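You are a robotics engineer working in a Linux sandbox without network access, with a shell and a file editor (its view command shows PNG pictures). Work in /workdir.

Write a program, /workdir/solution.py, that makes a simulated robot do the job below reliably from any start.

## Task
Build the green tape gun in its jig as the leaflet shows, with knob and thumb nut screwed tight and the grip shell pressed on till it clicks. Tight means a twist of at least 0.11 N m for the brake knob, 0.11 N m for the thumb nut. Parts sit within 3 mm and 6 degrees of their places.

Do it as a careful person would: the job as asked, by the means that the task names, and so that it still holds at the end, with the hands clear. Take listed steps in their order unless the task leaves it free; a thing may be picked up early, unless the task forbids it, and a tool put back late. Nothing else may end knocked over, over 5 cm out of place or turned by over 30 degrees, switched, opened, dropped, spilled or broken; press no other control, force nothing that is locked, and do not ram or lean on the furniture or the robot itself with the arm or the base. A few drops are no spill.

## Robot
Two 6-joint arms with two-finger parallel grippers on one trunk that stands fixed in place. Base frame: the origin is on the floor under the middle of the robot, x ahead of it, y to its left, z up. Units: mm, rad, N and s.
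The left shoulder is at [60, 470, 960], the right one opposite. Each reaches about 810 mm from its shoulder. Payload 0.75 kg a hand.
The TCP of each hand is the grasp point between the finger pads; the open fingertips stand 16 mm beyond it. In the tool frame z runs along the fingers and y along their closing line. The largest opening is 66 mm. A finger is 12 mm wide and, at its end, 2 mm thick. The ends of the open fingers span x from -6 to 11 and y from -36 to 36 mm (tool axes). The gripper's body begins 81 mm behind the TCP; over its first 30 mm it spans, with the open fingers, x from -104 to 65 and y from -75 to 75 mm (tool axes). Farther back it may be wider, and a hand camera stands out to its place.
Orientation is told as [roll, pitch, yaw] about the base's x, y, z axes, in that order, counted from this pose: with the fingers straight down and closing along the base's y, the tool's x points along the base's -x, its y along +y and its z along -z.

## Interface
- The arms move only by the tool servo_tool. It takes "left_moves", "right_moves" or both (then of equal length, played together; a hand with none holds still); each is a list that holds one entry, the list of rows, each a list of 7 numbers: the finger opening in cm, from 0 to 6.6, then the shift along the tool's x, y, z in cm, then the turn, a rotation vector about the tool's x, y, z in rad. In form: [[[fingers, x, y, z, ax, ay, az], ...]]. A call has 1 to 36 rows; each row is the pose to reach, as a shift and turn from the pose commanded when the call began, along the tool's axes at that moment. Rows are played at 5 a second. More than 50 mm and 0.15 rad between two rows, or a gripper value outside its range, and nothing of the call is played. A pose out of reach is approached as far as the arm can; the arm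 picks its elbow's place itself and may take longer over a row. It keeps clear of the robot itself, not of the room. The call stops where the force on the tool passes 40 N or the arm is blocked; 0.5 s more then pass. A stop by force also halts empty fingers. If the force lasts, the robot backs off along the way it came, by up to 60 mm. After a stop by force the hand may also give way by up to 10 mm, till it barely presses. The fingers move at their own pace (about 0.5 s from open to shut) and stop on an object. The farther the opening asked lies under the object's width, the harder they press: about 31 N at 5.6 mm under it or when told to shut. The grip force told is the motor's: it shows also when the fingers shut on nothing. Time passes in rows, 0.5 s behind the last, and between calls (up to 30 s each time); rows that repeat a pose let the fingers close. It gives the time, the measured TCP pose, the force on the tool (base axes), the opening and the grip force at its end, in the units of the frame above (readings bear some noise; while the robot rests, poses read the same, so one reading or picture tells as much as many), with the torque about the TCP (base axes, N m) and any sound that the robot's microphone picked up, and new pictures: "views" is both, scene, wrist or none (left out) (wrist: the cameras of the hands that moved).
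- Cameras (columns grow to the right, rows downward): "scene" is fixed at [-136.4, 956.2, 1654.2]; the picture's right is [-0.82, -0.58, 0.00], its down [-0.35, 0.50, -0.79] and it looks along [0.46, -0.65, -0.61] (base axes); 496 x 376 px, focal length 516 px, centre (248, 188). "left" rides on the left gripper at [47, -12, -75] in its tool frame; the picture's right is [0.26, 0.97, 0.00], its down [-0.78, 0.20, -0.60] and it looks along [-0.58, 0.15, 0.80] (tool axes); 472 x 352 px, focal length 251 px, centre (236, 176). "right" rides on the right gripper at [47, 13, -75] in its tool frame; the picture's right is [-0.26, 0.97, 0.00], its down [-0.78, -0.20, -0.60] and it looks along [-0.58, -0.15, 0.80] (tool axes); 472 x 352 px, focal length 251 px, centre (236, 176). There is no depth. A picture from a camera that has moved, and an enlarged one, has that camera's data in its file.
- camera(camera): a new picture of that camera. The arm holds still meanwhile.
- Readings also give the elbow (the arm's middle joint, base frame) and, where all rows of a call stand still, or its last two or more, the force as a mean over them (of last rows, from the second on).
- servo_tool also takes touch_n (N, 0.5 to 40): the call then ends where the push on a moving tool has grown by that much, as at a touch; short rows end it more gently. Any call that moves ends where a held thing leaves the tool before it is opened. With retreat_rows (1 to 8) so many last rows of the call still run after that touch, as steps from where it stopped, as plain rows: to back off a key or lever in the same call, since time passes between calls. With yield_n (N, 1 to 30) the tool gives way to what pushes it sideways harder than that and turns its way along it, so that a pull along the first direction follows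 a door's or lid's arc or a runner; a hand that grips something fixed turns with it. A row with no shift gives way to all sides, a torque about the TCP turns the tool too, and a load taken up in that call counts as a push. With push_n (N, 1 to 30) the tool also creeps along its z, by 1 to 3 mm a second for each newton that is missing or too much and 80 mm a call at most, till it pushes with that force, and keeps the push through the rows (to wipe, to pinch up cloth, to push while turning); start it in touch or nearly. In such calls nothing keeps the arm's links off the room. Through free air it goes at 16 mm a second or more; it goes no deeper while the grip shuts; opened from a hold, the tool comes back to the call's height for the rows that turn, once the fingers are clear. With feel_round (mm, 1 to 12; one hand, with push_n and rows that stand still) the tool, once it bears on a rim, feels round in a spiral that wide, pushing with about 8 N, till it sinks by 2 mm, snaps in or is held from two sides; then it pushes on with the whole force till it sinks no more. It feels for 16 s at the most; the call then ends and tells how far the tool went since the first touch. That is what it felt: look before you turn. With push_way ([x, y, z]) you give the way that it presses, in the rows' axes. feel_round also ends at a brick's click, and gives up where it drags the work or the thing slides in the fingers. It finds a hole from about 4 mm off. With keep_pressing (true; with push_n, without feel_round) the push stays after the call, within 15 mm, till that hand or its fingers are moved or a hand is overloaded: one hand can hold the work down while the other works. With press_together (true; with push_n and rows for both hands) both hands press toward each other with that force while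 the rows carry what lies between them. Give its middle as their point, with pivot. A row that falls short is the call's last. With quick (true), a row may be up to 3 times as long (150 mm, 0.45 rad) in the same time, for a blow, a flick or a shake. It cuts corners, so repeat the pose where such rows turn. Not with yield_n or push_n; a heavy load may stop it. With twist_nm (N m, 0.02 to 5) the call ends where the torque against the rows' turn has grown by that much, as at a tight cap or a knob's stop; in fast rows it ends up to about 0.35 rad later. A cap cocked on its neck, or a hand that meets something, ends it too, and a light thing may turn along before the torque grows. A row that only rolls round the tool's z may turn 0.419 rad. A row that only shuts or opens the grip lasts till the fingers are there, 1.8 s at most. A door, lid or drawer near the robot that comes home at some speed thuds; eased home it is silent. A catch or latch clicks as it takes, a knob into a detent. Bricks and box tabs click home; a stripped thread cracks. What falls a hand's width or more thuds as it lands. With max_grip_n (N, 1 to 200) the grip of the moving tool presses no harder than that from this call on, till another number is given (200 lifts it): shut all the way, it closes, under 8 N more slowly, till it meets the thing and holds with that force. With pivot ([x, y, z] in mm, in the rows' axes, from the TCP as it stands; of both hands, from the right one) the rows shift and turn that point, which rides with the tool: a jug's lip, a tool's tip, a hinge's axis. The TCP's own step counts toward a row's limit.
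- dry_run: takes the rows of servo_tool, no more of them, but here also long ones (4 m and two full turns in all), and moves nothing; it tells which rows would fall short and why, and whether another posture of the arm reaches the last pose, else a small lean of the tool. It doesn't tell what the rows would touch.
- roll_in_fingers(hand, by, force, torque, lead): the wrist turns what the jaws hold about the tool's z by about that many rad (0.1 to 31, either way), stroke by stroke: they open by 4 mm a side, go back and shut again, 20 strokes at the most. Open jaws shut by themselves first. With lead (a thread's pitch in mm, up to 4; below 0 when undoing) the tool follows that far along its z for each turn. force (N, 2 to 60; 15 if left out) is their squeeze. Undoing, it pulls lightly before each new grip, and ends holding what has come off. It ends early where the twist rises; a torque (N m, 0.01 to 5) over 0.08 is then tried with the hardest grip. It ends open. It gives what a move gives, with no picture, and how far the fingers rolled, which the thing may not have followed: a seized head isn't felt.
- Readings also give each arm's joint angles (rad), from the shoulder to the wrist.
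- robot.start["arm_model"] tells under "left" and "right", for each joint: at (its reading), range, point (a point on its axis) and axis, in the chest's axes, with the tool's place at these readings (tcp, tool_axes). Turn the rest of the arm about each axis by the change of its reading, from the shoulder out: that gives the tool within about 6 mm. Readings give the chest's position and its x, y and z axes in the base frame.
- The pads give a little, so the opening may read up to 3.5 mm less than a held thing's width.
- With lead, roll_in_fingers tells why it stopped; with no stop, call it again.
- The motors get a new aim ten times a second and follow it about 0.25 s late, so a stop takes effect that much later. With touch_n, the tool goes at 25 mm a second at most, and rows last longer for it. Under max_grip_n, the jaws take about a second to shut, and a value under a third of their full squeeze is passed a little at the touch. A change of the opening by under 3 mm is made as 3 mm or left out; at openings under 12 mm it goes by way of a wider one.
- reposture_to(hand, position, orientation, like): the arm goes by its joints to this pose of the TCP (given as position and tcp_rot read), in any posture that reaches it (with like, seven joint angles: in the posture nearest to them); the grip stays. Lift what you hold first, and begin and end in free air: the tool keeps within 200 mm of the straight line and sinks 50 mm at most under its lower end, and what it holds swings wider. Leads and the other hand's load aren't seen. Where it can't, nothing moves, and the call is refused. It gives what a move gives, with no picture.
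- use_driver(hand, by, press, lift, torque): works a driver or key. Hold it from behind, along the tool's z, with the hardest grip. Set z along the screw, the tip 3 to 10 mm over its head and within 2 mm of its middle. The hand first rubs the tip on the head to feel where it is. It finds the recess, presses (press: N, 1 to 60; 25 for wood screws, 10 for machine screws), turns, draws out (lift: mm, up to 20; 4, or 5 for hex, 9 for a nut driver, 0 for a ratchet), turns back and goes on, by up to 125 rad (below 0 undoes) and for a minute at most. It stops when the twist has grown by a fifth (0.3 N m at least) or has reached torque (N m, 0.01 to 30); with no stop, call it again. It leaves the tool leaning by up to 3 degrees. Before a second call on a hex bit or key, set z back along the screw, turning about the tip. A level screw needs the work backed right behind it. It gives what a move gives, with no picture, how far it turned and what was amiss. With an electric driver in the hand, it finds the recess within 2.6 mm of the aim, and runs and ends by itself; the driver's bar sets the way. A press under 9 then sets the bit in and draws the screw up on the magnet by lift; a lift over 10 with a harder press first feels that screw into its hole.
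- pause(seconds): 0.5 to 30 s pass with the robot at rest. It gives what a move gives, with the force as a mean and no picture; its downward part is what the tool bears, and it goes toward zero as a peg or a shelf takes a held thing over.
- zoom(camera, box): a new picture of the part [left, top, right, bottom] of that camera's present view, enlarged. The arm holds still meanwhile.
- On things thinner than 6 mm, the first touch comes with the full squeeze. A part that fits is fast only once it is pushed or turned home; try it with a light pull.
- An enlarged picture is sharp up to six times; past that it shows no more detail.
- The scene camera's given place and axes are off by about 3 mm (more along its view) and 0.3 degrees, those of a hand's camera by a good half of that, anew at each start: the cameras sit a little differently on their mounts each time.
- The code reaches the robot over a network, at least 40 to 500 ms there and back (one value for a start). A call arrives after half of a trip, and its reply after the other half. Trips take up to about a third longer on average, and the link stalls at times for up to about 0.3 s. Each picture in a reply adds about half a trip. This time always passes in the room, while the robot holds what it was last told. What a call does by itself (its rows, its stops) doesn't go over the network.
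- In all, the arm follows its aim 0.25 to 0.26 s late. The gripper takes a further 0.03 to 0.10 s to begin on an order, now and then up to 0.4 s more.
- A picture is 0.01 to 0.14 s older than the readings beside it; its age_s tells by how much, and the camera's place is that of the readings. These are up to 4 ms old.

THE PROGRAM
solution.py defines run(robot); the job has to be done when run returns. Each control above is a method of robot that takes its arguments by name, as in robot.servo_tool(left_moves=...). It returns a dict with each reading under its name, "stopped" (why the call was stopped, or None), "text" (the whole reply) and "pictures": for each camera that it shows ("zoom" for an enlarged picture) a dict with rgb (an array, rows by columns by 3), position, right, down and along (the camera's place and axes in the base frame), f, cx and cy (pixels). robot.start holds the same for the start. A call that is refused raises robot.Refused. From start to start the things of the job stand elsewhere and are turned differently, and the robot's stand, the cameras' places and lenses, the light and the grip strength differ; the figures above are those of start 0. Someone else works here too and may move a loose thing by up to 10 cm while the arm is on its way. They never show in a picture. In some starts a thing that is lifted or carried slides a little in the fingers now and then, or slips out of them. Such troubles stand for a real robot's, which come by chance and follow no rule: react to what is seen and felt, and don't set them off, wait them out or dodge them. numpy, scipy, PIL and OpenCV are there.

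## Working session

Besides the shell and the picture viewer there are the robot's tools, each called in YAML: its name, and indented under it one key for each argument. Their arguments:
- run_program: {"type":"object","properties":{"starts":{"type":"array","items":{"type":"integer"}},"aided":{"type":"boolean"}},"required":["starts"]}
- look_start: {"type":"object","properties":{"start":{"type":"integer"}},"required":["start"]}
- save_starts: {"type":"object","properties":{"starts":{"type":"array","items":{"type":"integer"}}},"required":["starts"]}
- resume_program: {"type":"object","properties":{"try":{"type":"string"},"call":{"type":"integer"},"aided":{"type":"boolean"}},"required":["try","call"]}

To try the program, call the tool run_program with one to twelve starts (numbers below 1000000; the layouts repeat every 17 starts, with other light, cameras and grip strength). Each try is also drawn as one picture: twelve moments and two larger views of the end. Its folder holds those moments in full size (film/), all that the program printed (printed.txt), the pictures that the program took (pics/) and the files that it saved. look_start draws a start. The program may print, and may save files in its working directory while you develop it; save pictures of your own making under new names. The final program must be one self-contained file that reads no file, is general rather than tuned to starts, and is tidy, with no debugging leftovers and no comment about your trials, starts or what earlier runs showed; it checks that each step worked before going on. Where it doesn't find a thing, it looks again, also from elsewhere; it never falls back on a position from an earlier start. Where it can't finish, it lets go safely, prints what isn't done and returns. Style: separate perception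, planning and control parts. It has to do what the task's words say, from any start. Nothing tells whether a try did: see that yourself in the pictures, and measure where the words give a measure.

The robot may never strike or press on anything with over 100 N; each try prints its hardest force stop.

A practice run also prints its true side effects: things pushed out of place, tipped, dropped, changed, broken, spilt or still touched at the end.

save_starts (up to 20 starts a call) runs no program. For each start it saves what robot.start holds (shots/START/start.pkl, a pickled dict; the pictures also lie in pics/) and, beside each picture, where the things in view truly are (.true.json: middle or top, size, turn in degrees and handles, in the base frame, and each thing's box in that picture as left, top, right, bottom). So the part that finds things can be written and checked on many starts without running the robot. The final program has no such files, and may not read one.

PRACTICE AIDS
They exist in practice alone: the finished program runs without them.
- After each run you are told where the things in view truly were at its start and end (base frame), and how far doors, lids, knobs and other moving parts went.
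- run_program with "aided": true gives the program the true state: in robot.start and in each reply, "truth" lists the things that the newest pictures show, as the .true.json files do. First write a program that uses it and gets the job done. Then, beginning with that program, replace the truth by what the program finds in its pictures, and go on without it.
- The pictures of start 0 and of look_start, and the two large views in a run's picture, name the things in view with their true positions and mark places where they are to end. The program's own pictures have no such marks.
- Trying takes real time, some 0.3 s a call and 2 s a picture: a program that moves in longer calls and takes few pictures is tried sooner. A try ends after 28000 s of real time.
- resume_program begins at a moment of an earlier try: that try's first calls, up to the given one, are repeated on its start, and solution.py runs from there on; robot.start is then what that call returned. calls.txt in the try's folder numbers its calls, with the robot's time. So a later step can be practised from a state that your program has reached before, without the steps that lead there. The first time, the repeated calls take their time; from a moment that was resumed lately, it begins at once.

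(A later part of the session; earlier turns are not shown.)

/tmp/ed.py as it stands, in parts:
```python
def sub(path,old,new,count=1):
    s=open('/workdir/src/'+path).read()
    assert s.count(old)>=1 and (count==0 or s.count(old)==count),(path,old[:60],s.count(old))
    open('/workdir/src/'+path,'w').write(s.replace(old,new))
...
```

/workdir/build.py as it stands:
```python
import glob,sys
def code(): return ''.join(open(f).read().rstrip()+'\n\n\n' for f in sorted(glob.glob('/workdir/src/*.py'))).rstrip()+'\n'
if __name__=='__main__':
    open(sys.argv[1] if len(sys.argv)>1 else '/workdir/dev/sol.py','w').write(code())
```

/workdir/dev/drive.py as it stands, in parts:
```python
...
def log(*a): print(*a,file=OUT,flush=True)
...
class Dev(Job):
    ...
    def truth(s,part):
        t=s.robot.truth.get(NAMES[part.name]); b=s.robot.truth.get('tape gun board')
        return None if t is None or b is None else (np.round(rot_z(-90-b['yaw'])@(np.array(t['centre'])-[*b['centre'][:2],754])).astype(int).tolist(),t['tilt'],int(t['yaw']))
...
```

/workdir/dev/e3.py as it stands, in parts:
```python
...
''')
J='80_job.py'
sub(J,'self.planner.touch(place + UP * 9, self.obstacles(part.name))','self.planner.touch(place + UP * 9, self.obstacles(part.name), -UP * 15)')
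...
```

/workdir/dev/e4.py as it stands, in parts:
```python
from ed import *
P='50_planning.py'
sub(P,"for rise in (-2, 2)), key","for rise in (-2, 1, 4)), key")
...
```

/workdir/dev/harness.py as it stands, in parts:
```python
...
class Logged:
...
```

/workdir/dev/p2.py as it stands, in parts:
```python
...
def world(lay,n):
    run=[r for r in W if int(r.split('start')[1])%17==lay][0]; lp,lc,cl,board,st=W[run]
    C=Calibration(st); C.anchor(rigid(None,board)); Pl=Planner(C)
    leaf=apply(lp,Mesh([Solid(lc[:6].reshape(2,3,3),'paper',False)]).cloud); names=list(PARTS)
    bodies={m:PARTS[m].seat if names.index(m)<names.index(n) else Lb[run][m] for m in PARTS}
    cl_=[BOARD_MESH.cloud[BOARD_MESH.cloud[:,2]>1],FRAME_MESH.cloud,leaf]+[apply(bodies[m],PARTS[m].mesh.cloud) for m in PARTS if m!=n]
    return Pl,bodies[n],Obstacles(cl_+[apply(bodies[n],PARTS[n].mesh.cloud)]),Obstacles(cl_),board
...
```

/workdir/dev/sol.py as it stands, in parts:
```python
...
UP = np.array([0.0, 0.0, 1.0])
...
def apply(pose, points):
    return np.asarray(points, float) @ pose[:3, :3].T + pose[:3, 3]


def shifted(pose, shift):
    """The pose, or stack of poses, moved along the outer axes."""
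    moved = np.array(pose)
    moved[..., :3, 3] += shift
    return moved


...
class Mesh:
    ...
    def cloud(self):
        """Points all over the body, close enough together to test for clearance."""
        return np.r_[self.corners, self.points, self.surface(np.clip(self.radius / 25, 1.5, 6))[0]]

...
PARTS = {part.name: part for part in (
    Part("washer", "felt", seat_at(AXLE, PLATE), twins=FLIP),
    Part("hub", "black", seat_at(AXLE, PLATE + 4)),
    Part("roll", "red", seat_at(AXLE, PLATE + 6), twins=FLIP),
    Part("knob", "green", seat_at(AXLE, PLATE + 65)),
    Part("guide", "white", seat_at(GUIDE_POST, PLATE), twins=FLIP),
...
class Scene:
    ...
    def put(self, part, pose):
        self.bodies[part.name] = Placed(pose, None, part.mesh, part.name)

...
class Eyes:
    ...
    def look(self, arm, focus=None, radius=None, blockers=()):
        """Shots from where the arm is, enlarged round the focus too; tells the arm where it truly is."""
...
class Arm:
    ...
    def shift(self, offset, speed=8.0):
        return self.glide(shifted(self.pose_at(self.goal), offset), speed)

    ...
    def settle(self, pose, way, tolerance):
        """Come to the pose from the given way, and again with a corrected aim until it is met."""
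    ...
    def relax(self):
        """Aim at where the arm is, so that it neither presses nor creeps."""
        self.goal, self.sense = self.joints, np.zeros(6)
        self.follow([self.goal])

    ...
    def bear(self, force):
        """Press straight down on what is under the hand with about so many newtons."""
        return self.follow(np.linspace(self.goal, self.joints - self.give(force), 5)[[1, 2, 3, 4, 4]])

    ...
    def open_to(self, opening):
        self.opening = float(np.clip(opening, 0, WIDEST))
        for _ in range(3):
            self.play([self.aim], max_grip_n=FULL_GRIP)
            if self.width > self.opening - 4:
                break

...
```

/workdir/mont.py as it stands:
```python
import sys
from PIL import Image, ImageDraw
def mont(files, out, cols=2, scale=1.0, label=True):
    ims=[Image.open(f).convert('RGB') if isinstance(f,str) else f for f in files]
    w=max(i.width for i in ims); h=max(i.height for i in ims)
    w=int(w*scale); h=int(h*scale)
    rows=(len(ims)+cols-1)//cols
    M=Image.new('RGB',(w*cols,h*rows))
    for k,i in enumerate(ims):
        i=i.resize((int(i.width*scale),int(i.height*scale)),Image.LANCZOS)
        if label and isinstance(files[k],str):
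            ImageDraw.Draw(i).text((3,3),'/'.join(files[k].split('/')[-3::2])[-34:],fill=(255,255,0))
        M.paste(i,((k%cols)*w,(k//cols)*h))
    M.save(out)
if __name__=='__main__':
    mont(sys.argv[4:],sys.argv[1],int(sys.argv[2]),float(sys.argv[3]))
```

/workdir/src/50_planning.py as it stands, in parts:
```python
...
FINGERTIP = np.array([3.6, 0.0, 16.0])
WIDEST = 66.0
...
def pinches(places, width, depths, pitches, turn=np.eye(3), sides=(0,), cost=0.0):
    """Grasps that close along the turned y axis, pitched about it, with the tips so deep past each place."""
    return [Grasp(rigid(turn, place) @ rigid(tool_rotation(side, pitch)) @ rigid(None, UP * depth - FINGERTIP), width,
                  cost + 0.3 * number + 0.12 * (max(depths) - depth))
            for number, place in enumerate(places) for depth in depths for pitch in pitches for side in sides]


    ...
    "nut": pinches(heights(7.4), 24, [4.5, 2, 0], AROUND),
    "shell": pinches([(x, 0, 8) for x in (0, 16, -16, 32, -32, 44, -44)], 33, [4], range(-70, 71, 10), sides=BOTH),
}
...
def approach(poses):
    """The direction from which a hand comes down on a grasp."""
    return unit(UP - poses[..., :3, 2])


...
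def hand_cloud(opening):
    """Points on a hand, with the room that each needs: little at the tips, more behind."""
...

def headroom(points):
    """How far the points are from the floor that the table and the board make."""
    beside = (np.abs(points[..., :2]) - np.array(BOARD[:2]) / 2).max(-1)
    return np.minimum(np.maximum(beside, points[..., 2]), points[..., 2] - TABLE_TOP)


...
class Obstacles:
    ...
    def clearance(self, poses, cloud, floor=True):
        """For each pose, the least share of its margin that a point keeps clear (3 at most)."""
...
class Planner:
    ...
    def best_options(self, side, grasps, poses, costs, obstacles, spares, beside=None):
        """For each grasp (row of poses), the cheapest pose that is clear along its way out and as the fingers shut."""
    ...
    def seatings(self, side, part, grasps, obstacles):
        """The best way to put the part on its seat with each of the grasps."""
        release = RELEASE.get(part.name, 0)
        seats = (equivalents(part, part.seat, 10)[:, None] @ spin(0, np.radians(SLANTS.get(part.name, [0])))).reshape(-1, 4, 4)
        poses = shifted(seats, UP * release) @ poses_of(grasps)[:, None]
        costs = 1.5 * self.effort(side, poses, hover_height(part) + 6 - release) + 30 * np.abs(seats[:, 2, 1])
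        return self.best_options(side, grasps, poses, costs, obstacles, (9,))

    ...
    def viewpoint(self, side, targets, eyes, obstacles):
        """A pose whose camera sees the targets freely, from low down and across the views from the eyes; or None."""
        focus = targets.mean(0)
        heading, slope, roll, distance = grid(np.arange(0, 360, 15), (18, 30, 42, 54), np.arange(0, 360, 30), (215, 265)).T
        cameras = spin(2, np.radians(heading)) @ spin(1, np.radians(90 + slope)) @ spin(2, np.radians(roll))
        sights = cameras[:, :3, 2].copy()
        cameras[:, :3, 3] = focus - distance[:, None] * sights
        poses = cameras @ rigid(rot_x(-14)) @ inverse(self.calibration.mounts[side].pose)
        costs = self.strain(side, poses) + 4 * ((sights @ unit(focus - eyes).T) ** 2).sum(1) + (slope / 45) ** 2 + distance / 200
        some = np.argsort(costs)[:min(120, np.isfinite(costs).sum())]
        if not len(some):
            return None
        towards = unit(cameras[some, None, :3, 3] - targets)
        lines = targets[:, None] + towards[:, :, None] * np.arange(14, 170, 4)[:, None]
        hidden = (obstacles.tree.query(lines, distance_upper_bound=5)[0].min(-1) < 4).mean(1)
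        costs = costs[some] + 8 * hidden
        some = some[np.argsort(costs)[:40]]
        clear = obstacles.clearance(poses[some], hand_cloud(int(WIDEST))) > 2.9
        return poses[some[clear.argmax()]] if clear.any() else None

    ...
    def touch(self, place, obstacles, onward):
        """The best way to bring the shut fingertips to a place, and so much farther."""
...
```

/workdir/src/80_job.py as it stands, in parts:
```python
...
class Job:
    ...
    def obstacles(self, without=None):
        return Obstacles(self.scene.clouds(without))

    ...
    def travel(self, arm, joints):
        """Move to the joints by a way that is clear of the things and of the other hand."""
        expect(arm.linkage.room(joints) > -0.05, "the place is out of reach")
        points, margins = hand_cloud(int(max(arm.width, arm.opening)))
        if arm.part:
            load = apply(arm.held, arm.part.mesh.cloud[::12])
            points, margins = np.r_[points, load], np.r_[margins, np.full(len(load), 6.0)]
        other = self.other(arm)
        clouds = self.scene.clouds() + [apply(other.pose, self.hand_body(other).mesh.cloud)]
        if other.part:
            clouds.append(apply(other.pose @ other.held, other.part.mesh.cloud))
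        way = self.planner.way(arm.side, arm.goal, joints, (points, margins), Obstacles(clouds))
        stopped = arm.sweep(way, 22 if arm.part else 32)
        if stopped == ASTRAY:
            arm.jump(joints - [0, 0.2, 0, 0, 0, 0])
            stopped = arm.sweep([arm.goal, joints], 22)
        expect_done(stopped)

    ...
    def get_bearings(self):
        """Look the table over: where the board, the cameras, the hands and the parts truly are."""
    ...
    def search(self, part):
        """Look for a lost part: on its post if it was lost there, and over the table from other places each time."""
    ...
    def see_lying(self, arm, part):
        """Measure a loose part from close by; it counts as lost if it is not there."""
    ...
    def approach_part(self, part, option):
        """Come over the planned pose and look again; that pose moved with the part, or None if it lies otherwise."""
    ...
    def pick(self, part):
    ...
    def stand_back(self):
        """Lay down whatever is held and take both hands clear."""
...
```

```bash
cd /workdir/dev; cp -r ../src src_bak5; cat ed.py; cat q2.py | head -30; OMP_NUM_THREADS=1 python3 - <<'E'
from p2 import *
np.set_printoptions(precision=1,suppress=True,linewidth=200)
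for lay in sorted({int(r.split('start')[1])%17 for r in W}):
    Pl,pose,o,so,board=world(lay,'shell'); part=PARTS['shell']
    c=apply(pose,part.mesh.centre); r=(c+board)[:2]-[60,-470]
    print(lay,board[:2].round(),'c',c,'dist',np.linalg.norm(r).round(),'radial',np.degrees(np.arctan2(r[1],r[0])).round(),'yaw',np.degrees(np.arctan2(pose[1,0],pose[0,0])).round(),'z',pose[:3,2].round(2))
E
grep -n "shoved\|seen shell" ../runs/024_start35/trace.txt ../runs/024_start39/trace.txt ../runs/024_start48/trace.txt | cut -c1-190 | head -30
```

```text
def sub(path,old,new,count=1):
    s=open('/workdir/src/'+path).read()
    assert s.count(old)>=1 and (count==0 or s.count(old)==count),(path,old[:60],s.count(old))
    open('/workdir/src/'+path,'w').write(s.replace(old,new))
def between(path,start,end,new):
    s=open('/workdir/src/'+path).read(); i=s.index(start); j=s.index(end,i+1) if end else len(s)
    open('/workdir/src/'+path,'w').write(s[:i]+new+s[j:])
from p2 import *
import sys
for lay in map(int,sys.argv[1].split(',')):
    Pl,pose,o,so,board=world(lay,'shell'); part=PARTS['shell']
    centre, cloud = apply(pose, part.mesh.centre), apply(pose, part.mesh.cloud)
    print(lay,board,centre,'x',pose[:3,0]*100,'z',pose[:3,2]*100,'pen',(headroom(cloud) < -2).mean())
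    along = unit(pose[:3, (np.ptp(part.mesh.corners, axis=0) * np.hypot(*pose[:2, :3])).argmax()] * [1, 1, 0])
    for way in (rot_z(turn) @ along for turn in range(0, 360, 90)):
        ahead, aside = (cloud - centre) @ way, (cloud - centre) @ np.cross(UP, way)
        for offset in np.array([0, -0.75, 0.75][:1 + 2 * (aside.max() > 20)]) * aside.max():
            contact = centre + way * ahead[np.abs(aside - offset) < 6].min() + offset * np.cross(UP, way)
            start = min((Pl.touch(contact - RUN_UP * way + UP * rise, o) for rise in (-2, 1, 4)), key=cost_of)
            print('  way',way*10,'off',round(offset),'contact',contact,'cost',round(start.cost,1))
            for length in (25,45,65) if np.isfinite(start.cost) else ():
                moved = pushed(part, pose, contact, way * length); points = apply(moved, part.mesh.cloud)
                print('      ',length,round(float(Pl.strain(start.side, shifted(start.pose, way * (length + RUN_UP)))),1),so.tree.query(points[::5], distance_upper_bound=30)[0].min().round(),(headroom(points) < -2).mean().round(2),apply(moved,part.mesh.centre),round(Pl.promise(part,moved,so),1))
0 [505. 100.] c [ 100.6 -364.4    2.2] dist 583.0 radial 21.0 yaw -112.0 z [-0.  -0.2  1. ]
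1 [555. -50.] c [ 137.2 -309.7    4.4] dist 642.0 radial 10.0 yaw 101.0 z [0.4 0.  0.9]
2 [505.   0.] c [  98.  -255.2    3.6] dist 584.0 radial 22.0 yaw -90.0 z [ 0. -0.  1.]
3 [505.   0.] c [ 110.8 -294.1    6.2] dist 583.0 radial 18.0 yaw -60.0 z [ 0. -0.  1.]
4 [555. -50.] c [ 116.6 -286.     7.1] dist 626.0 radial 12.0 yaw -33.0 z [-0. -0.  1.]
5 [505.  50.] c [ 144.7 -291.5   -0.6] dist 632.0 radial 21.0 yaw -83.0 z [ 0.4 -0.   0.9]
6 [555. -50.] c [  96.5 -255.5    5.7] dist 614.0 radial 16.0 yaw -89.0 z [-0. -0.  1.]
7 [555. -50.] c [  79.7 -368.     3.4] dist 577.0 radial 5.0 yaw -1.0 z [0. 1. 0.]
9 [555. -50.] c [  99.  -349.2    6.7] dist 598.0 radial 7.0 yaw 108.0 z [-0. -0.  1.]
10 [555.  50.] c [ -53.5 -363.1    3.3] dist 469.0 radial 20.0 yaw -1.0 z [-0.  -0.6  0.8]
12 [555. -50.] c [ 111.  -336.     4.8] dist 612.0 radial 8.0 yaw -177.0 z [-0.  0.  1.]
14 [555.  50.] c [ 145.7 -337.3    0.4] dist 666.0 radial 16.0 yaw 78.0 z [ 0.5 -0.1  0.9]
15 [555. -50.] c [ 113.5 -233.2    7.1] dist 637.0 radial 17.0 yaw -108.0 z [-0.1 -0.   1. ]
16 [555. -50.] c [ -51.2 -359.1    5.2] dist 448.0 radial 8.0 yaw -127.0 z [ 0.  -0.2  1. ]
../runs/024_start35/trace.txt:21:[31 80s] seen shell v1 sup 0.73 sc 7.3 [ 134.8 -308.5    7.7] tilt 25 ([137, -310, 5], 25, 102) n2
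../runs/024_start35/trace.txt:22:[34 102s] seen shell v2 sup 0.74 sc 5.4 [ 138.9 -309.3    4.3] tilt 159 ([137, -310, 5], 25, 102) n2
../runs/024_start35/trace.txt:23:[37 114s] seen shell v3 sup 0.71 sc 5.0 [ 139.  -309.2    3.7] tilt 158 ([137, -310, 5], 25, 102) n2
../runs/024_start35/trace.txt:24:[40 122s] shoved shell [24.5  5.1  0. ] [-0.6 -1.4 -1.2] [-5.8 -1.7  0.8]
../runs/024_start35/trace.txt:25:[45 126s] seen shell v4 sup 0.79 sc 9.0 [ 152.4 -308.9   -5.7] tilt 1 ([154, -309, -7], 0, 88) n2
../runs/024_start35/trace.txt:26:[48 135s] seen shell v5 sup 0.75 sc 9.6 [ 152.2 -309.6   -5.3] tilt 1 ([154, -309, -7], 0, 88) n2
../runs/024_start35/trace.txt:27:[52 145s] shoved shell [ 1.9 50.   0. ] [ 0.2  1.5 -1. ] [-6.2 -0.8  1.6]
../runs/024_start35/trace.txt:28:[57 150s] seen shell v6 sup 0.75 sc 8.0 [ 154.  -259.7   -5.1] tilt 1 ([156, -259, -7], 0, 88) n2
../runs/024_start35/trace.txt:29:[60 156s] seen shell v7 sup 0.76 sc 9.7 [ 153.7 -259.6   -4.8] tilt 0 ([156, -259, -7], 0, 88) n2
../runs/024_start35/trace.txt:30:[63 164s] shoved shell [ 3.3 49.9  0. ] [ 0.1  2.2 -1.7] [-7.7 -2.   1.8]
../runs/024_start35/trace.txt:31:[68 168s] seen shell v8 sup 0.74 sc 8.6 [ 154.4 -209.7   -4.4] tilt 1 ([157, -210, -7], 0, 90) n2
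../runs/024_start35/trace.txt:32:[71 175s] seen shell v9 sup 0.75 sc 8.7 [ 155.6 -209.7   -5.5] tilt 0 ([157, -210, -7], 0, 90) n2
../runs/024_start35/trace.txt:33:[75 185s] shoved shell [ 1.1 50.   0. ] [ 0.   1.6 -0.6] [-6.3 -2.2  1.7]
../runs/024_start35/trace.txt:34:[80 190s] seen shell v10 sup 0.71 sc 6.8 [ 153.1 -158.5   -5.3] tilt 0 ([155, -159, -7], 0, 95) n2
../runs/024_start35/trace.txt:35:[83 198s] seen shell v11 sup 0.73 sc 7.3 [ 153.2 -159.    -5.6] tilt 1 ([155, -159, -7], 0, 95) n2
../runs/024_start35/trace.txt:36:[89 211s] shoved shell [-3.2 49.9  0. ] [1.  1.1 0.5] [-8.  -2.5  1.6]
../runs/024_start35/trace.txt:37:[94 216s] seen shell v12 sup 0.72 sc 5.3 [ 150.9 -106.1   -6. ] tilt 0 ([152, -106, -7], 0, 96) n2
../runs/024_start35/trace.txt:38:[97 221s] seen shell v13 sup 0.76 sc 8.5 [ 149.3 -106.3   -4.8] tilt 1 ([152, -106, -7], 0, 96) n2
../runs/024_start35/trace.txt:39:[100 228s] shoved shell [-2.2 24.9  0. ] [-1.2  1.4 -2.2] [-7.1 -4.1  1.1]
../runs/024_start35/trace.txt:40:[105 232s] seen shell v14 sup 0.76 sc 8.6 [148.8 -80.1  -5. ] tilt 1 ([151, -80, -7], 0, 95) n2
../runs/024_start35/trace.txt:41:[108 237s] seen shell v15 sup 0.74 sc 7.4 [150.  -80.   -5.7] tilt 1 ([151, -80, -7], 0, 95) n2
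../runs/024_start35/trace.txt:42:[122 262s] shoved shell [-1.7 24.9  0. ] [-1.2 -1.1 -2.8] [-4.2 -1.7  1.8]
../runs/024_start35/trace.txt:43:[127 267s] seen shell v16 sup 0.73 sc 6.0 [149.6 -50.4  -5.7] tilt 1 ([151, -51, -7], 0, 95) n2
../runs/024_start35/trace.txt:44:[130 271s] seen shell v17 sup 0.72 sc 7.0 [149.4 -50.1  -5.7] tilt 1 ([151, -51, -7], 0, 95) n2
../runs/024_start35/trace.txt:45:[133 278s] shoved shell [-1.9 24.9  0. ] [-4.8  6.6 -3.8] [-6.1 -5.   3.6]
../runs/024_start35/trace.txt:46:[138 283s] seen shell v18 sup 0.73 sc 6.5 [148.9 -30.3  -5.2] tilt 0 ([151, -31, -7], 0, 95) n2
../runs/024_start39/trace.txt:21:[31 86s] seen shell v1 sup 0.77 sc 8.5 [ 140.2 -291.5    5.2] tilt 26 ([141, -292, 3], 26, -84) n2
../runs/024_start39/trace.txt:22:[34 95s] shoved shell [49.8  4.9  0. ] [ 0.8 -0.6 -1.2] [-8.3 -3.4  1.6]
../runs/024_start39/trace.txt:23:[39 100s] seen shell v2 sup 0.69 sc 8.6 [ 155.8 -292.4   -5.7] tilt 2 ([155, -292, -7], 0, -93) n2
../runs/024_start39/trace.txt:24:[42 117s] seen shell v3 sup 0.67 sc 6.6 [ 156.7 -290.9   -7.1] tilt 1 ([155, -292, -7], 0, -93) n2
```

```bash
cd /workdir/dev; python3 - <<'E'
from ed import *
sub('50_planning.py','''def headroom(points):''','''def roomy(cloud):
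    """The points with the wider margins that a move through the room needs."""
    return cloud[0], np.maximum(cloud[1], 6.0)


def headroom(points):''')
sub('50_planning.py','''obstacles.clearance(poses[some], hand_cloud(int(WIDEST))) > 2.9''','''obstacles.clearance(poses[some], roomy(hand_cloud(int(WIDEST)))) > 2.9''')
sub('80_job.py','''points, margins = hand_cloud(int(max(arm.width, arm.opening)))''','''points, margins = roomy(hand_cloud(int(max(arm.width, arm.opening))))''')
sub('50_planning.py','''return self.best_options(side, grasps, poses, costs, obstacles, (9,))''','''return self.best_options(side, grasps, poses, costs, obstacles, (9,), obstacles)''')
sub('50_planning.py','''"shell": pinches([(x, 0, 8) for x in (0, 16, -16, 32, -32, 44, -44)], 33''','''"shell": pinches([(x, 0, 10.5) for x in (0, 16, -16, 32, -32, 44, -44)], 33''')
E
cd ..; python3 build.py; cat > solution.py <<'E'
import sys
sys.path.insert(0,'/workdir/dev')
from drive import *
import re
def drag(job,part,pull,force):
    pose=job.scene.bodies[part.name].pose; c=apply(pose,part.mesh.centre); n=pose[:3,2]*np.sign(pose[2,2])
    place=c+n*7.1
    for rise in (5,7,9,12):
        opt=job.planner.touch(place+UP*rise,job.obstacles(),pull-UP*rise)
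        if np.isfinite(opt.cost): break
    log('drag',pull,'rise',rise,'cost',opt.cost,opt.pose[:3,0]*100,opt.pose[:3,2]*100)
    arm=job.arms[opt.side]; t=job.approach_part(part,opt)
    if t is None: return log('moved')
    arm.settle(t,UP,1.5); arm.shift(-UP*(rise+2),4); arm.relax(); log('touch',apply(arm.pose,FINGERTIP),arm.force)
    arm.bear(force); log('bear',apply(arm.pose,FINGERTIP),arm.force,job.truth(part))
    for k in range(2):
        arm.shift(pull/2,4); job.eyes.look(arm); log('pulled',apply(arm.pose,FINGERTIP),arm.force,job.truth(part))
    arm.relax(); arm.shift(UP*14); arm.shift(26*approach(t)); arm.open_to(WIDEST)
    job.scene.put(part,shifted(job.scene.bodies[part.name].pose,pull))
    try: job.see_lying(arm,part)
    except Setback: job.search(part)
def run(robot):
    start=int(re.search(r'start(\d+)',os.getcwd()).group(1))
    job=Dev(Logged(robot)); job.get_bearings(); part=PARTS['shell']
    if start in (35,48,22):
        drag(job,part,np.array([-50.,0,0]),4)
    else:
        job.pick(part)
        drag(job,part,np.array([20.,-30,0]),4)
        drag(job,part,np.array([0.,-50,0]),7)
    job.stand_back()
E
```

```text
(no output)
```

run_program:
  starts: [35,39,48,22]
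  aided: true

```text
start 35: the program ran to its end; ended at 104 s after 46 calls; force stops 0; side effects: none; picture: runs/025_start35/film.png
truly, at the start (base frame, mm): felt washer middle [480.0, 125.0, 765.0], turned -90.0 degrees; tape hub middle [379.0, 100.0, 770.0], turned -76.0 degrees; red tape roll middle [692.0, 273.0, 774.0], turned -171.0 degrees; rubber roller middle [492.0, -235.0, 780.0], turned -96.0 degrees; guide roller middle [557.0, -212.0, 780.0], turned -115.0 degrees; tape wiper middle [528.0, -381.0, 759.0], turned -111.0 degrees; cheek plate middle [580.0, -305.0, 765.0], turned -90.0 degrees; brake knob middle [575.0, 109.0, 762.0], turned -15.0 degrees; thumb nut middle [393.0, -13.0, 746.0], turned -29.0 degrees; grip shell middle [692.0, -360.0, 759.0], turned 102.0 degrees; tape gun board middle [555.0, -50.0, 757.0], turned -90.0 degrees; tape gun frame middle [564.0, -61.0, 793.0], turned -90.0 degrees
truly, at the end (base frame, mm): felt washer middle [480.0, 125.0, 765.0], turned -90.0 degrees; tape hub middle [379.0, 100.0, 770.0], turned -76.0 degrees; red tape roll middle [692.0, 273.0, 774.0], turned -171.0 degrees; rubber roller middle [492.0, -235.0, 780.0], turned -96.0 degrees; guide roller middle [557.0, -212.0, 780.0], turned -115.0 degrees; tape wiper middle [528.0, -381.0, 759.0], turned -110.0 degrees; cheek plate middle [580.0, -305.0, 765.0], turned -90.0 degrees; brake knob middle [575.0, 109.0, 762.0], turned -15.0 degrees; thumb nut middle [393.0, -13.0, 746.0], turned -29.0 degrees; grip shell middle [695.0, -357.0, 757.0], turned 95.0 degrees
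truly, parts that move: orange gun brake knob turns from 0 (shut) to 180 (open) degrees: 0 at the start, 0 to 0 on the way, 0 at the end; orange gun hub turns from 0 (shut) to 360 (open) degrees: -0 at the start, -0 to -0 on the way, -0 at the end; orange gun tape guide turns from 0 (shut) to 38 (open) degrees: -0.2 at the start, -0.2 to -0.2 on the way, -0.2 at the end; orange gun roller turns from 0 (shut) to 360 (open) degrees: -0 at the start, -0 to -0 on the way, -0 at the end

start 39: the program ran to its end; ended at 160 s after 75 calls; force stops 0; side effects: none; picture: runs/025_start39/film.png
truly, at the start (base frame, mm): felt washer middle [430.0, 225.0, 765.0], turned -90.0 degrees; tape hub middle [362.0, 389.0, 782.0], turned -152.0 degrees; red tape roll middle [622.0, 387.0, 775.0], turned 175.0 degrees; rubber roller middle [631.0, -113.0, 780.0], turned 163.0 degrees; guide roller middle [519.0, -111.0, 780.0], turned -34.0 degrees; tape wiper middle [563.0, -313.0, 765.0], turned -24.0 degrees; cheek plate middle [530.0, -205.0, 765.0], turned -90.0 degrees; brake knob middle [619.0, 234.0, 762.0], turned 17.0 degrees; thumb nut middle [340.0, 189.0, 746.0], turned -112.0 degrees; grip shell middle [646.0, -242.0, 757.0], turned -84.0 degrees; tape gun frame middle [514.0, 39.0, 793.0], turned -90.0 degrees; tape gun board middle [505.0, 50.0, 757.0], turned -90.0 degrees
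truly, at the end (base frame, mm): felt washer middle [430.0, 225.0, 765.0], turned -90.0 degrees; tape hub middle [362.0, 389.0, 782.0], turned -152.0 degrees; red tape roll middle [622.0, 387.0, 775.0], turned 175.0 degrees; rubber roller middle [631.0, -113.0, 780.0], turned 163.0 degrees; guide roller middle [519.0, -111.0, 780.0], turned -34.0 degrees; tape wiper middle [563.0, -313.0, 765.0], turned -24.0 degrees; cheek plate middle [530.0, -205.0, 765.0], turned -90.0 degrees; brake knob middle [619.0, 234.0, 762.0], turned 17.0 degrees; thumb nut middle [340.0, 189.0, 746.0], turned -112.0 degrees; grip shell middle [676.0, -299.0, 747.0], turned -94.0 degrees
truly, parts that move: first clear tape length turns from 0 (shut) to 140 (open) degrees: 0 at the start, 0 to 0 on the way, 0 at the end; orange gun brake knob turns from 0 (shut) to 180 (open) degrees: 0 at the start, 0 to 0 on the way, 0 at the end; orange gun hub turns from 0 (shut) to 360 (open) degrees: -0 at the start, -0 to -0 on the way, -0 at the end; orange gun tape guide turns from 0 (shut) to 38 (open) degrees: -0.2 at the start, -0.2 to -0.2 on the way, -0.2 at the end; orange gun roller turns from 0 (shut) to 360 (open) degrees: -0 at the start, -0 to -0 on the way, -0 at the end

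start 48: the program ran to its end; ended at 122 s after 46 calls; force stops 0; side effects: none; picture: runs/025_start48/film.png
truly, at the start (base frame, mm): felt washer middle [480.0, 225.0, 765.0], turned -90.0 degrees; tape hub middle [408.0, 96.0, 781.0], turned -155.0 degrees; red tape roll middle [526.0, 396.0, 778.0], turned -57.0 degrees; rubber roller middle [495.0, -110.0, 780.0], turned -90.0 degrees; guide roller middle [535.0, -166.0, 780.0], turned 20.0 degrees; tape wiper middle [577.0, -321.0, 765.0], turned 11.0 degrees; cheek plate middle [580.0, -205.0, 765.0], turned -90.0 degrees; brake knob middle [661.0, 213.0, 762.0], turned -138.0 degrees; thumb nut middle [465.0, -297.0, 760.0], turned 81.0 degrees; grip shell middle [700.0, -288.0, 755.0], turned -102.0 degrees; tape gun board middle [555.0, 50.0, 757.0], turned -90.0 degrees; tape gun frame middle [564.0, 39.0, 793.0], turned -90.0 degrees; tape gun leaflet middle [817.0, 95.0, 873.0], turned -87.0 degrees
truly, at the end (base frame, mm): felt washer middle [480.0, 225.0, 765.0], turned -90.0 degrees; tape hub middle [408.0, 96.0, 781.0], turned -155.0 degrees; red tape roll middle [526.0, 396.0, 778.0], turned -57.0 degrees; rubber roller middle [495.0, -110.0, 780.0], turned -90.0 degrees; guide roller middle [535.0, -166.0, 780.0], turned 20.0 degrees; tape wiper middle [577.0, -321.0, 765.0], turned 11.0 degrees; cheek plate middle [580.0, -205.0, 765.0], turned -90.0 degrees; brake knob middle [661.0, 213.0, 762.0], turned -138.0 degrees; thumb nut middle [465.0, -297.0, 760.0], turned 81.0 degrees; grip shell middle [702.0, -289.0, 755.0], turned -107.0 degrees
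truly, parts that move: orange gun brake knob turns from 0 (shut) to 180 (open) degrees: 0 at the start, 0 to 0 on the way, 0 at the end; orange gun hub turns from 0 (shut) to 360 (open) degrees: -0 at the start, -0 to -0 on the way, -0 at the end; orange gun tape guide turns from 0 (shut) to 38 (open) degrees: -0.2 at the start, -0.2 to -0.2 on the way, -0.2 at the end; orange gun roller turns from 0 (shut) to 360 (open) degrees: -0 at the start, -0 to -0 on the way, -0 at the end

start 22: the program ran to its end; ended at 90 s after 32 calls; force stops 0; side effects: none; picture: runs/025_start22/film.png
truly, at the start (base frame, mm): felt washer middle [430.0, 225.0, 765.0], turned -90.0 degrees; tape hub middle [362.0, 389.0, 782.0], turned -152.0 degrees; red tape roll middle [622.0, 387.0, 775.0], turned 175.0 degrees; rubber roller middle [631.0, -113.0, 780.0], turned 163.0 degrees; guide roller middle [519.0, -111.0, 780.0], turned -34.0 degrees; tape wiper middle [563.0, -313.0, 765.0], turned -24.0 degrees; cheek plate middle [530.0, -205.0, 765.0], turned -90.0 degrees; brake knob middle [619.0, 234.0, 762.0], turned 17.0 degrees; thumb nut middle [340.0, 189.0, 746.0], turned -112.0 degrees; grip shell middle [646.0, -242.0, 757.0], turned -84.0 degrees; tape gun frame middle [514.0, 39.0, 793.0], turned -90.0 degrees; tape gun board middle [505.0, 50.0, 757.0], turned -90.0 degrees
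truly, at the end (base frame, mm): felt washer middle [430.0, 225.0, 765.0], turned -90.0 degrees; tape hub middle [362.0, 389.0, 782.0], turned -152.0 degrees; red tape roll middle [622.0, 387.0, 775.0], turned 175.0 degrees; rubber roller middle [631.0, -113.0, 780.0], turned 163.0 degrees; guide roller middle [519.0, -111.0, 780.0], turned -34.0 degrees; tape wiper middle [563.0, -313.0, 765.0], turned -24.0 degrees; cheek plate middle [530.0, -205.0, 765.0], turned -90.0 degrees; brake knob middle [619.0, 234.0, 762.0], turned 17.0 degrees; thumb nut middle [340.0, 189.0, 746.0], turned -112.0 degrees; grip shell middle [646.0, -242.0, 757.0], turned -84.0 degrees
truly, parts that move: first clear tape length turns from 0 (shut) to 140 (open) degrees: 0 at the start, 0 to 0 on the way, 0 at the end; orange gun brake knob turns from 0 (shut) to 180 (open) degrees: 0 at the start, 0 to 0 on the way, 0 at the end; orange gun hub turns from 0 (shut) to 360 (open) degrees: -0 at the start, -0 to -0 on the way, -0 at the end; orange gun tape guide turns from 0 (shut) to 38 (open) degrees: -0.2 at the start, -0.2 to -0.2 on the way, -0.2 at the end; orange gun roller turns from 0 (shut) to 360 (open) degrees: -0 at the start, -0 to -0 on the way, -0 at the end
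```

```bash
cd /workdir; for s in 35 39 48 22; do echo == $s; grep -v found runs/025_start$s/trace.txt | cut -c1-170; done
```

```text
== 35
drag [-50.   0.   0.] rise 5 cost 7.201308652734094 [-92.5 -16.3 -34.2] [ 33.7   5.9 -94. ]
[31 80s] unregistered right [0. 0.] [  66.5 -310.5  125.9]
[31 80s] seen shell v1 sup 0.74 sc 9.8 [ 134.  -310.1    2.6] tilt 24 ([137, -310, 5], 25, 102) n2
touch [ 140.7 -309.2   11.7] [8.9 1.2 3.7]
bear [ 141.2 -309.3   11.3] [-6.2 -1.1  9.3] ([138, -310, 5], 25, 101)
[38 91s] unregistered right [0. 0.] [  54.2 -314.1   90.7]
pulled [ 118.5 -312.2   16.1] [8.3 1.9 5.2] ([130, -311, 12], 16, 102)
[40 94s] unregistered right [0. 0.] [  24.9 -311.6   77.8]
pulled [  86.7 -310.     1. ] [ 9.1  1.1 -2. ] ([140, -307, 3], 28, 95)
[45 99s] seen shell v2 sup 0.74 sc 5.3 [ 116.9 -289.8   18.3] tilt 30 ([140, -307, 3], 28, 95) n1
== 39
[31 86s] seen shell v1 sup 0.77 sc 8.5 [ 140.  -291.4    5.4] tilt 26 ([141, -292, 3], 26, -84) n2
[34 95s] shoved shell [49.7  5.1  0. ] [ 0.2 -0.1 -1.2] [-8.  -4.4  1.5]
[39 100s] seen shell v2 sup 0.68 sc 7.9 [ 155.3 -292.3   -5.1] tilt 2 ([154, -292, -7], 0, -94) n2
drag [ 20. -30.   0.] rise 5 cost 6.211848437176654 [-85.3 -15.  -50. ] [ 49.2   8.7 -86.6]
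[42 106s] seen shell v3 sup 0.74 sc 9.5 [ 155.6 -291.9   -5.4] tilt 2 ([154, -292, -7], 0, -94) n2
touch [ 158.7 -291.     5.7] [-1.4  0.9  1.1]
bear [ 158.7 -291.1    5.4] [5.7 2.5 9.3] ([156, -291, -7], 0, -94)
pulled [ 164.7 -296.8    5.6] [-5.8 -0.4  5.5] ([162, -296, -7], 0, -94)
[50 118s] unregistered right [0. 0.] [  86.9 -316.8   62.4]
pulled [ 175.3 -313.4    5.6] [-7.7 -1.4  5.4] ([173, -312, -7], 0, -93)
[56 125s] unregistered right [0. 0.] [  79.3 -317.9   99.5]
[56 125s] seen shell v4 sup 0.74 sc 10.4 [ 174.  -311.7   -4.8] tilt 2 ([173, -312, -7], 0, -93) n2
drag [  0. -50.   0.] rise 5 cost 6.227646548630179 [-85.3 -15.  -50. ] [ 49.2   8.7 -86.6]
[59 131s] unregistered right [0. 0.] [  75.  -316.3  102. ]
[59 131s] seen shell v5 sup 0.75 sc 11.1 [ 173.9 -311.8   -5. ] tilt 2 ([173, -312, -7], 0, -93) n2
touch [ 177.2 -311.6    5.5] [ 4.7  1.6 -1.2]
bear [ 177.  -311.9    5.2] [ 6.5  2.6 10.6] ([174, -312, -7], 0, -93)
pulled [ 171.7 -325.3    5.3] [6.  4.5 3.5] ([170, -325, -7], 0, -93)
[68 146s] unregistered right [0. 0.] [  84.5 -353.7   62.9]
pulled [ 172.4 -350.4    5.2] [5.  3.8 3.9] ([171, -349, -7], 0, -94)
[74 153s] unregistered right [0. 0.] [  77.3 -355.3   99.9]
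[74 153s] seen shell v6 sup 0.74 sc 10.3 [ 171.5 -348.8   -4.8] tilt 2 ([171, -349, -7], 0, -94) n2
== 48
drag [-50.   0.   0.] rise 5 cost 8.267243950939616 [-66.3 -55.7 -50. ] [ 38.3  32.1 -86.6]
[31 90s] seen shell v1 sup 0.71 sc 8.0 [ 144.4 -338.6    3.4] tilt 34 ([145, -338, 1], 33, -102) n2
touch [ 152.5 -340.4   11.3] [ 3.8  1.  -0.8]
bear [ 152.9 -350.9    8.7] [-3.5 -2.2  5.8] ([144, -338, 1], 33, -102)
pulled [ 133.5 -348.6   18.8] [8.3 0.1 5. ] ([141, -337, 7], 0, -102)
pulled [ 100.8 -341.     3.4] [ 7.4  2.1 -1.4] ([146, -339, 1], 31, -107)
[45 114s] seen shell v2 sup 0.56 sc 1.6 [ 131.2 -336.6   18.7] tilt 90 ([147, -339, 1], 31, -107) n2
== 22
drag [-50.   0.   0.] rise 5 cost 6.921877704256688 [-60.4 -72.  -34.2] [ 22.   26.2 -94. ]
[31 82s] unregistered right [0. 0.] [  87.4 -346.9  125.2]
[31 82s] seen shell v1 sup 0.67 sc 7.1 [ 143.9 -307.3   -1.1] tilt 27 ([141, -292, 3], 26, -84) n2
moved
```

View /workdir/runs/025_start39/film.png

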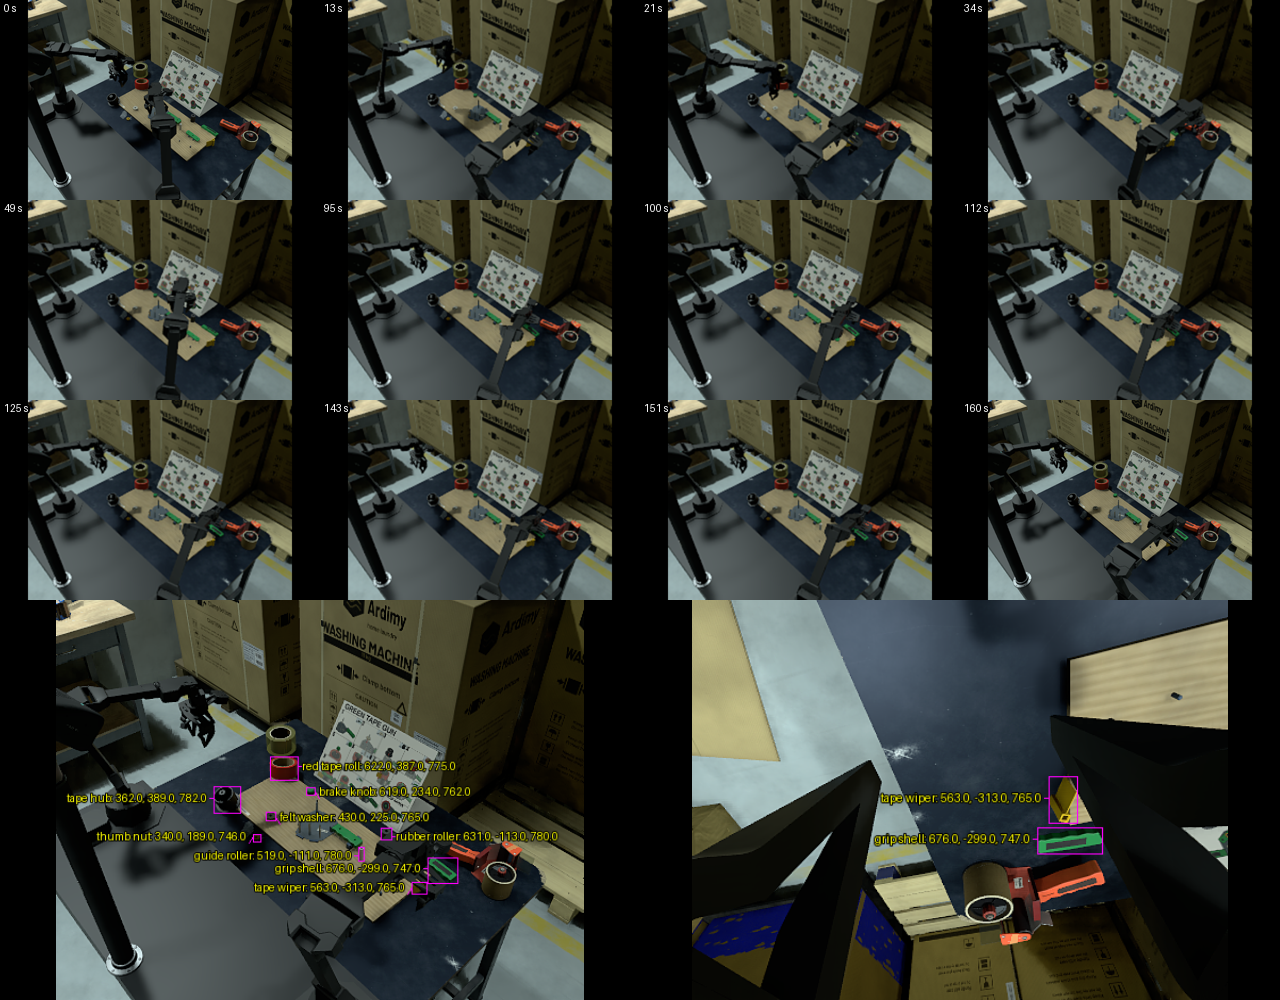

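```bash
cd /workdir; ls shots | tr '\n' ' '; ls shots/1; ls runs/025_start35 | head -30; python3 mont.py /tmp/m.png 3 1 runs/025_start35/v002*.jpg runs/025_start22/v001*.jpg runs/025_start48/v002*.jpg
```

```text
0 1 10 11 12 13 14 15 16 2 3 4 5 6 7 8 9 pics
start.pkl
calls.txt
film
film.png
pics
printed.txt
solution.py
trace.txt
v001.pkl
v001a_seen_shell.jpg
v001b_seen_shell.jpg
v002.pkl
v002a_seen_shell.jpg
```

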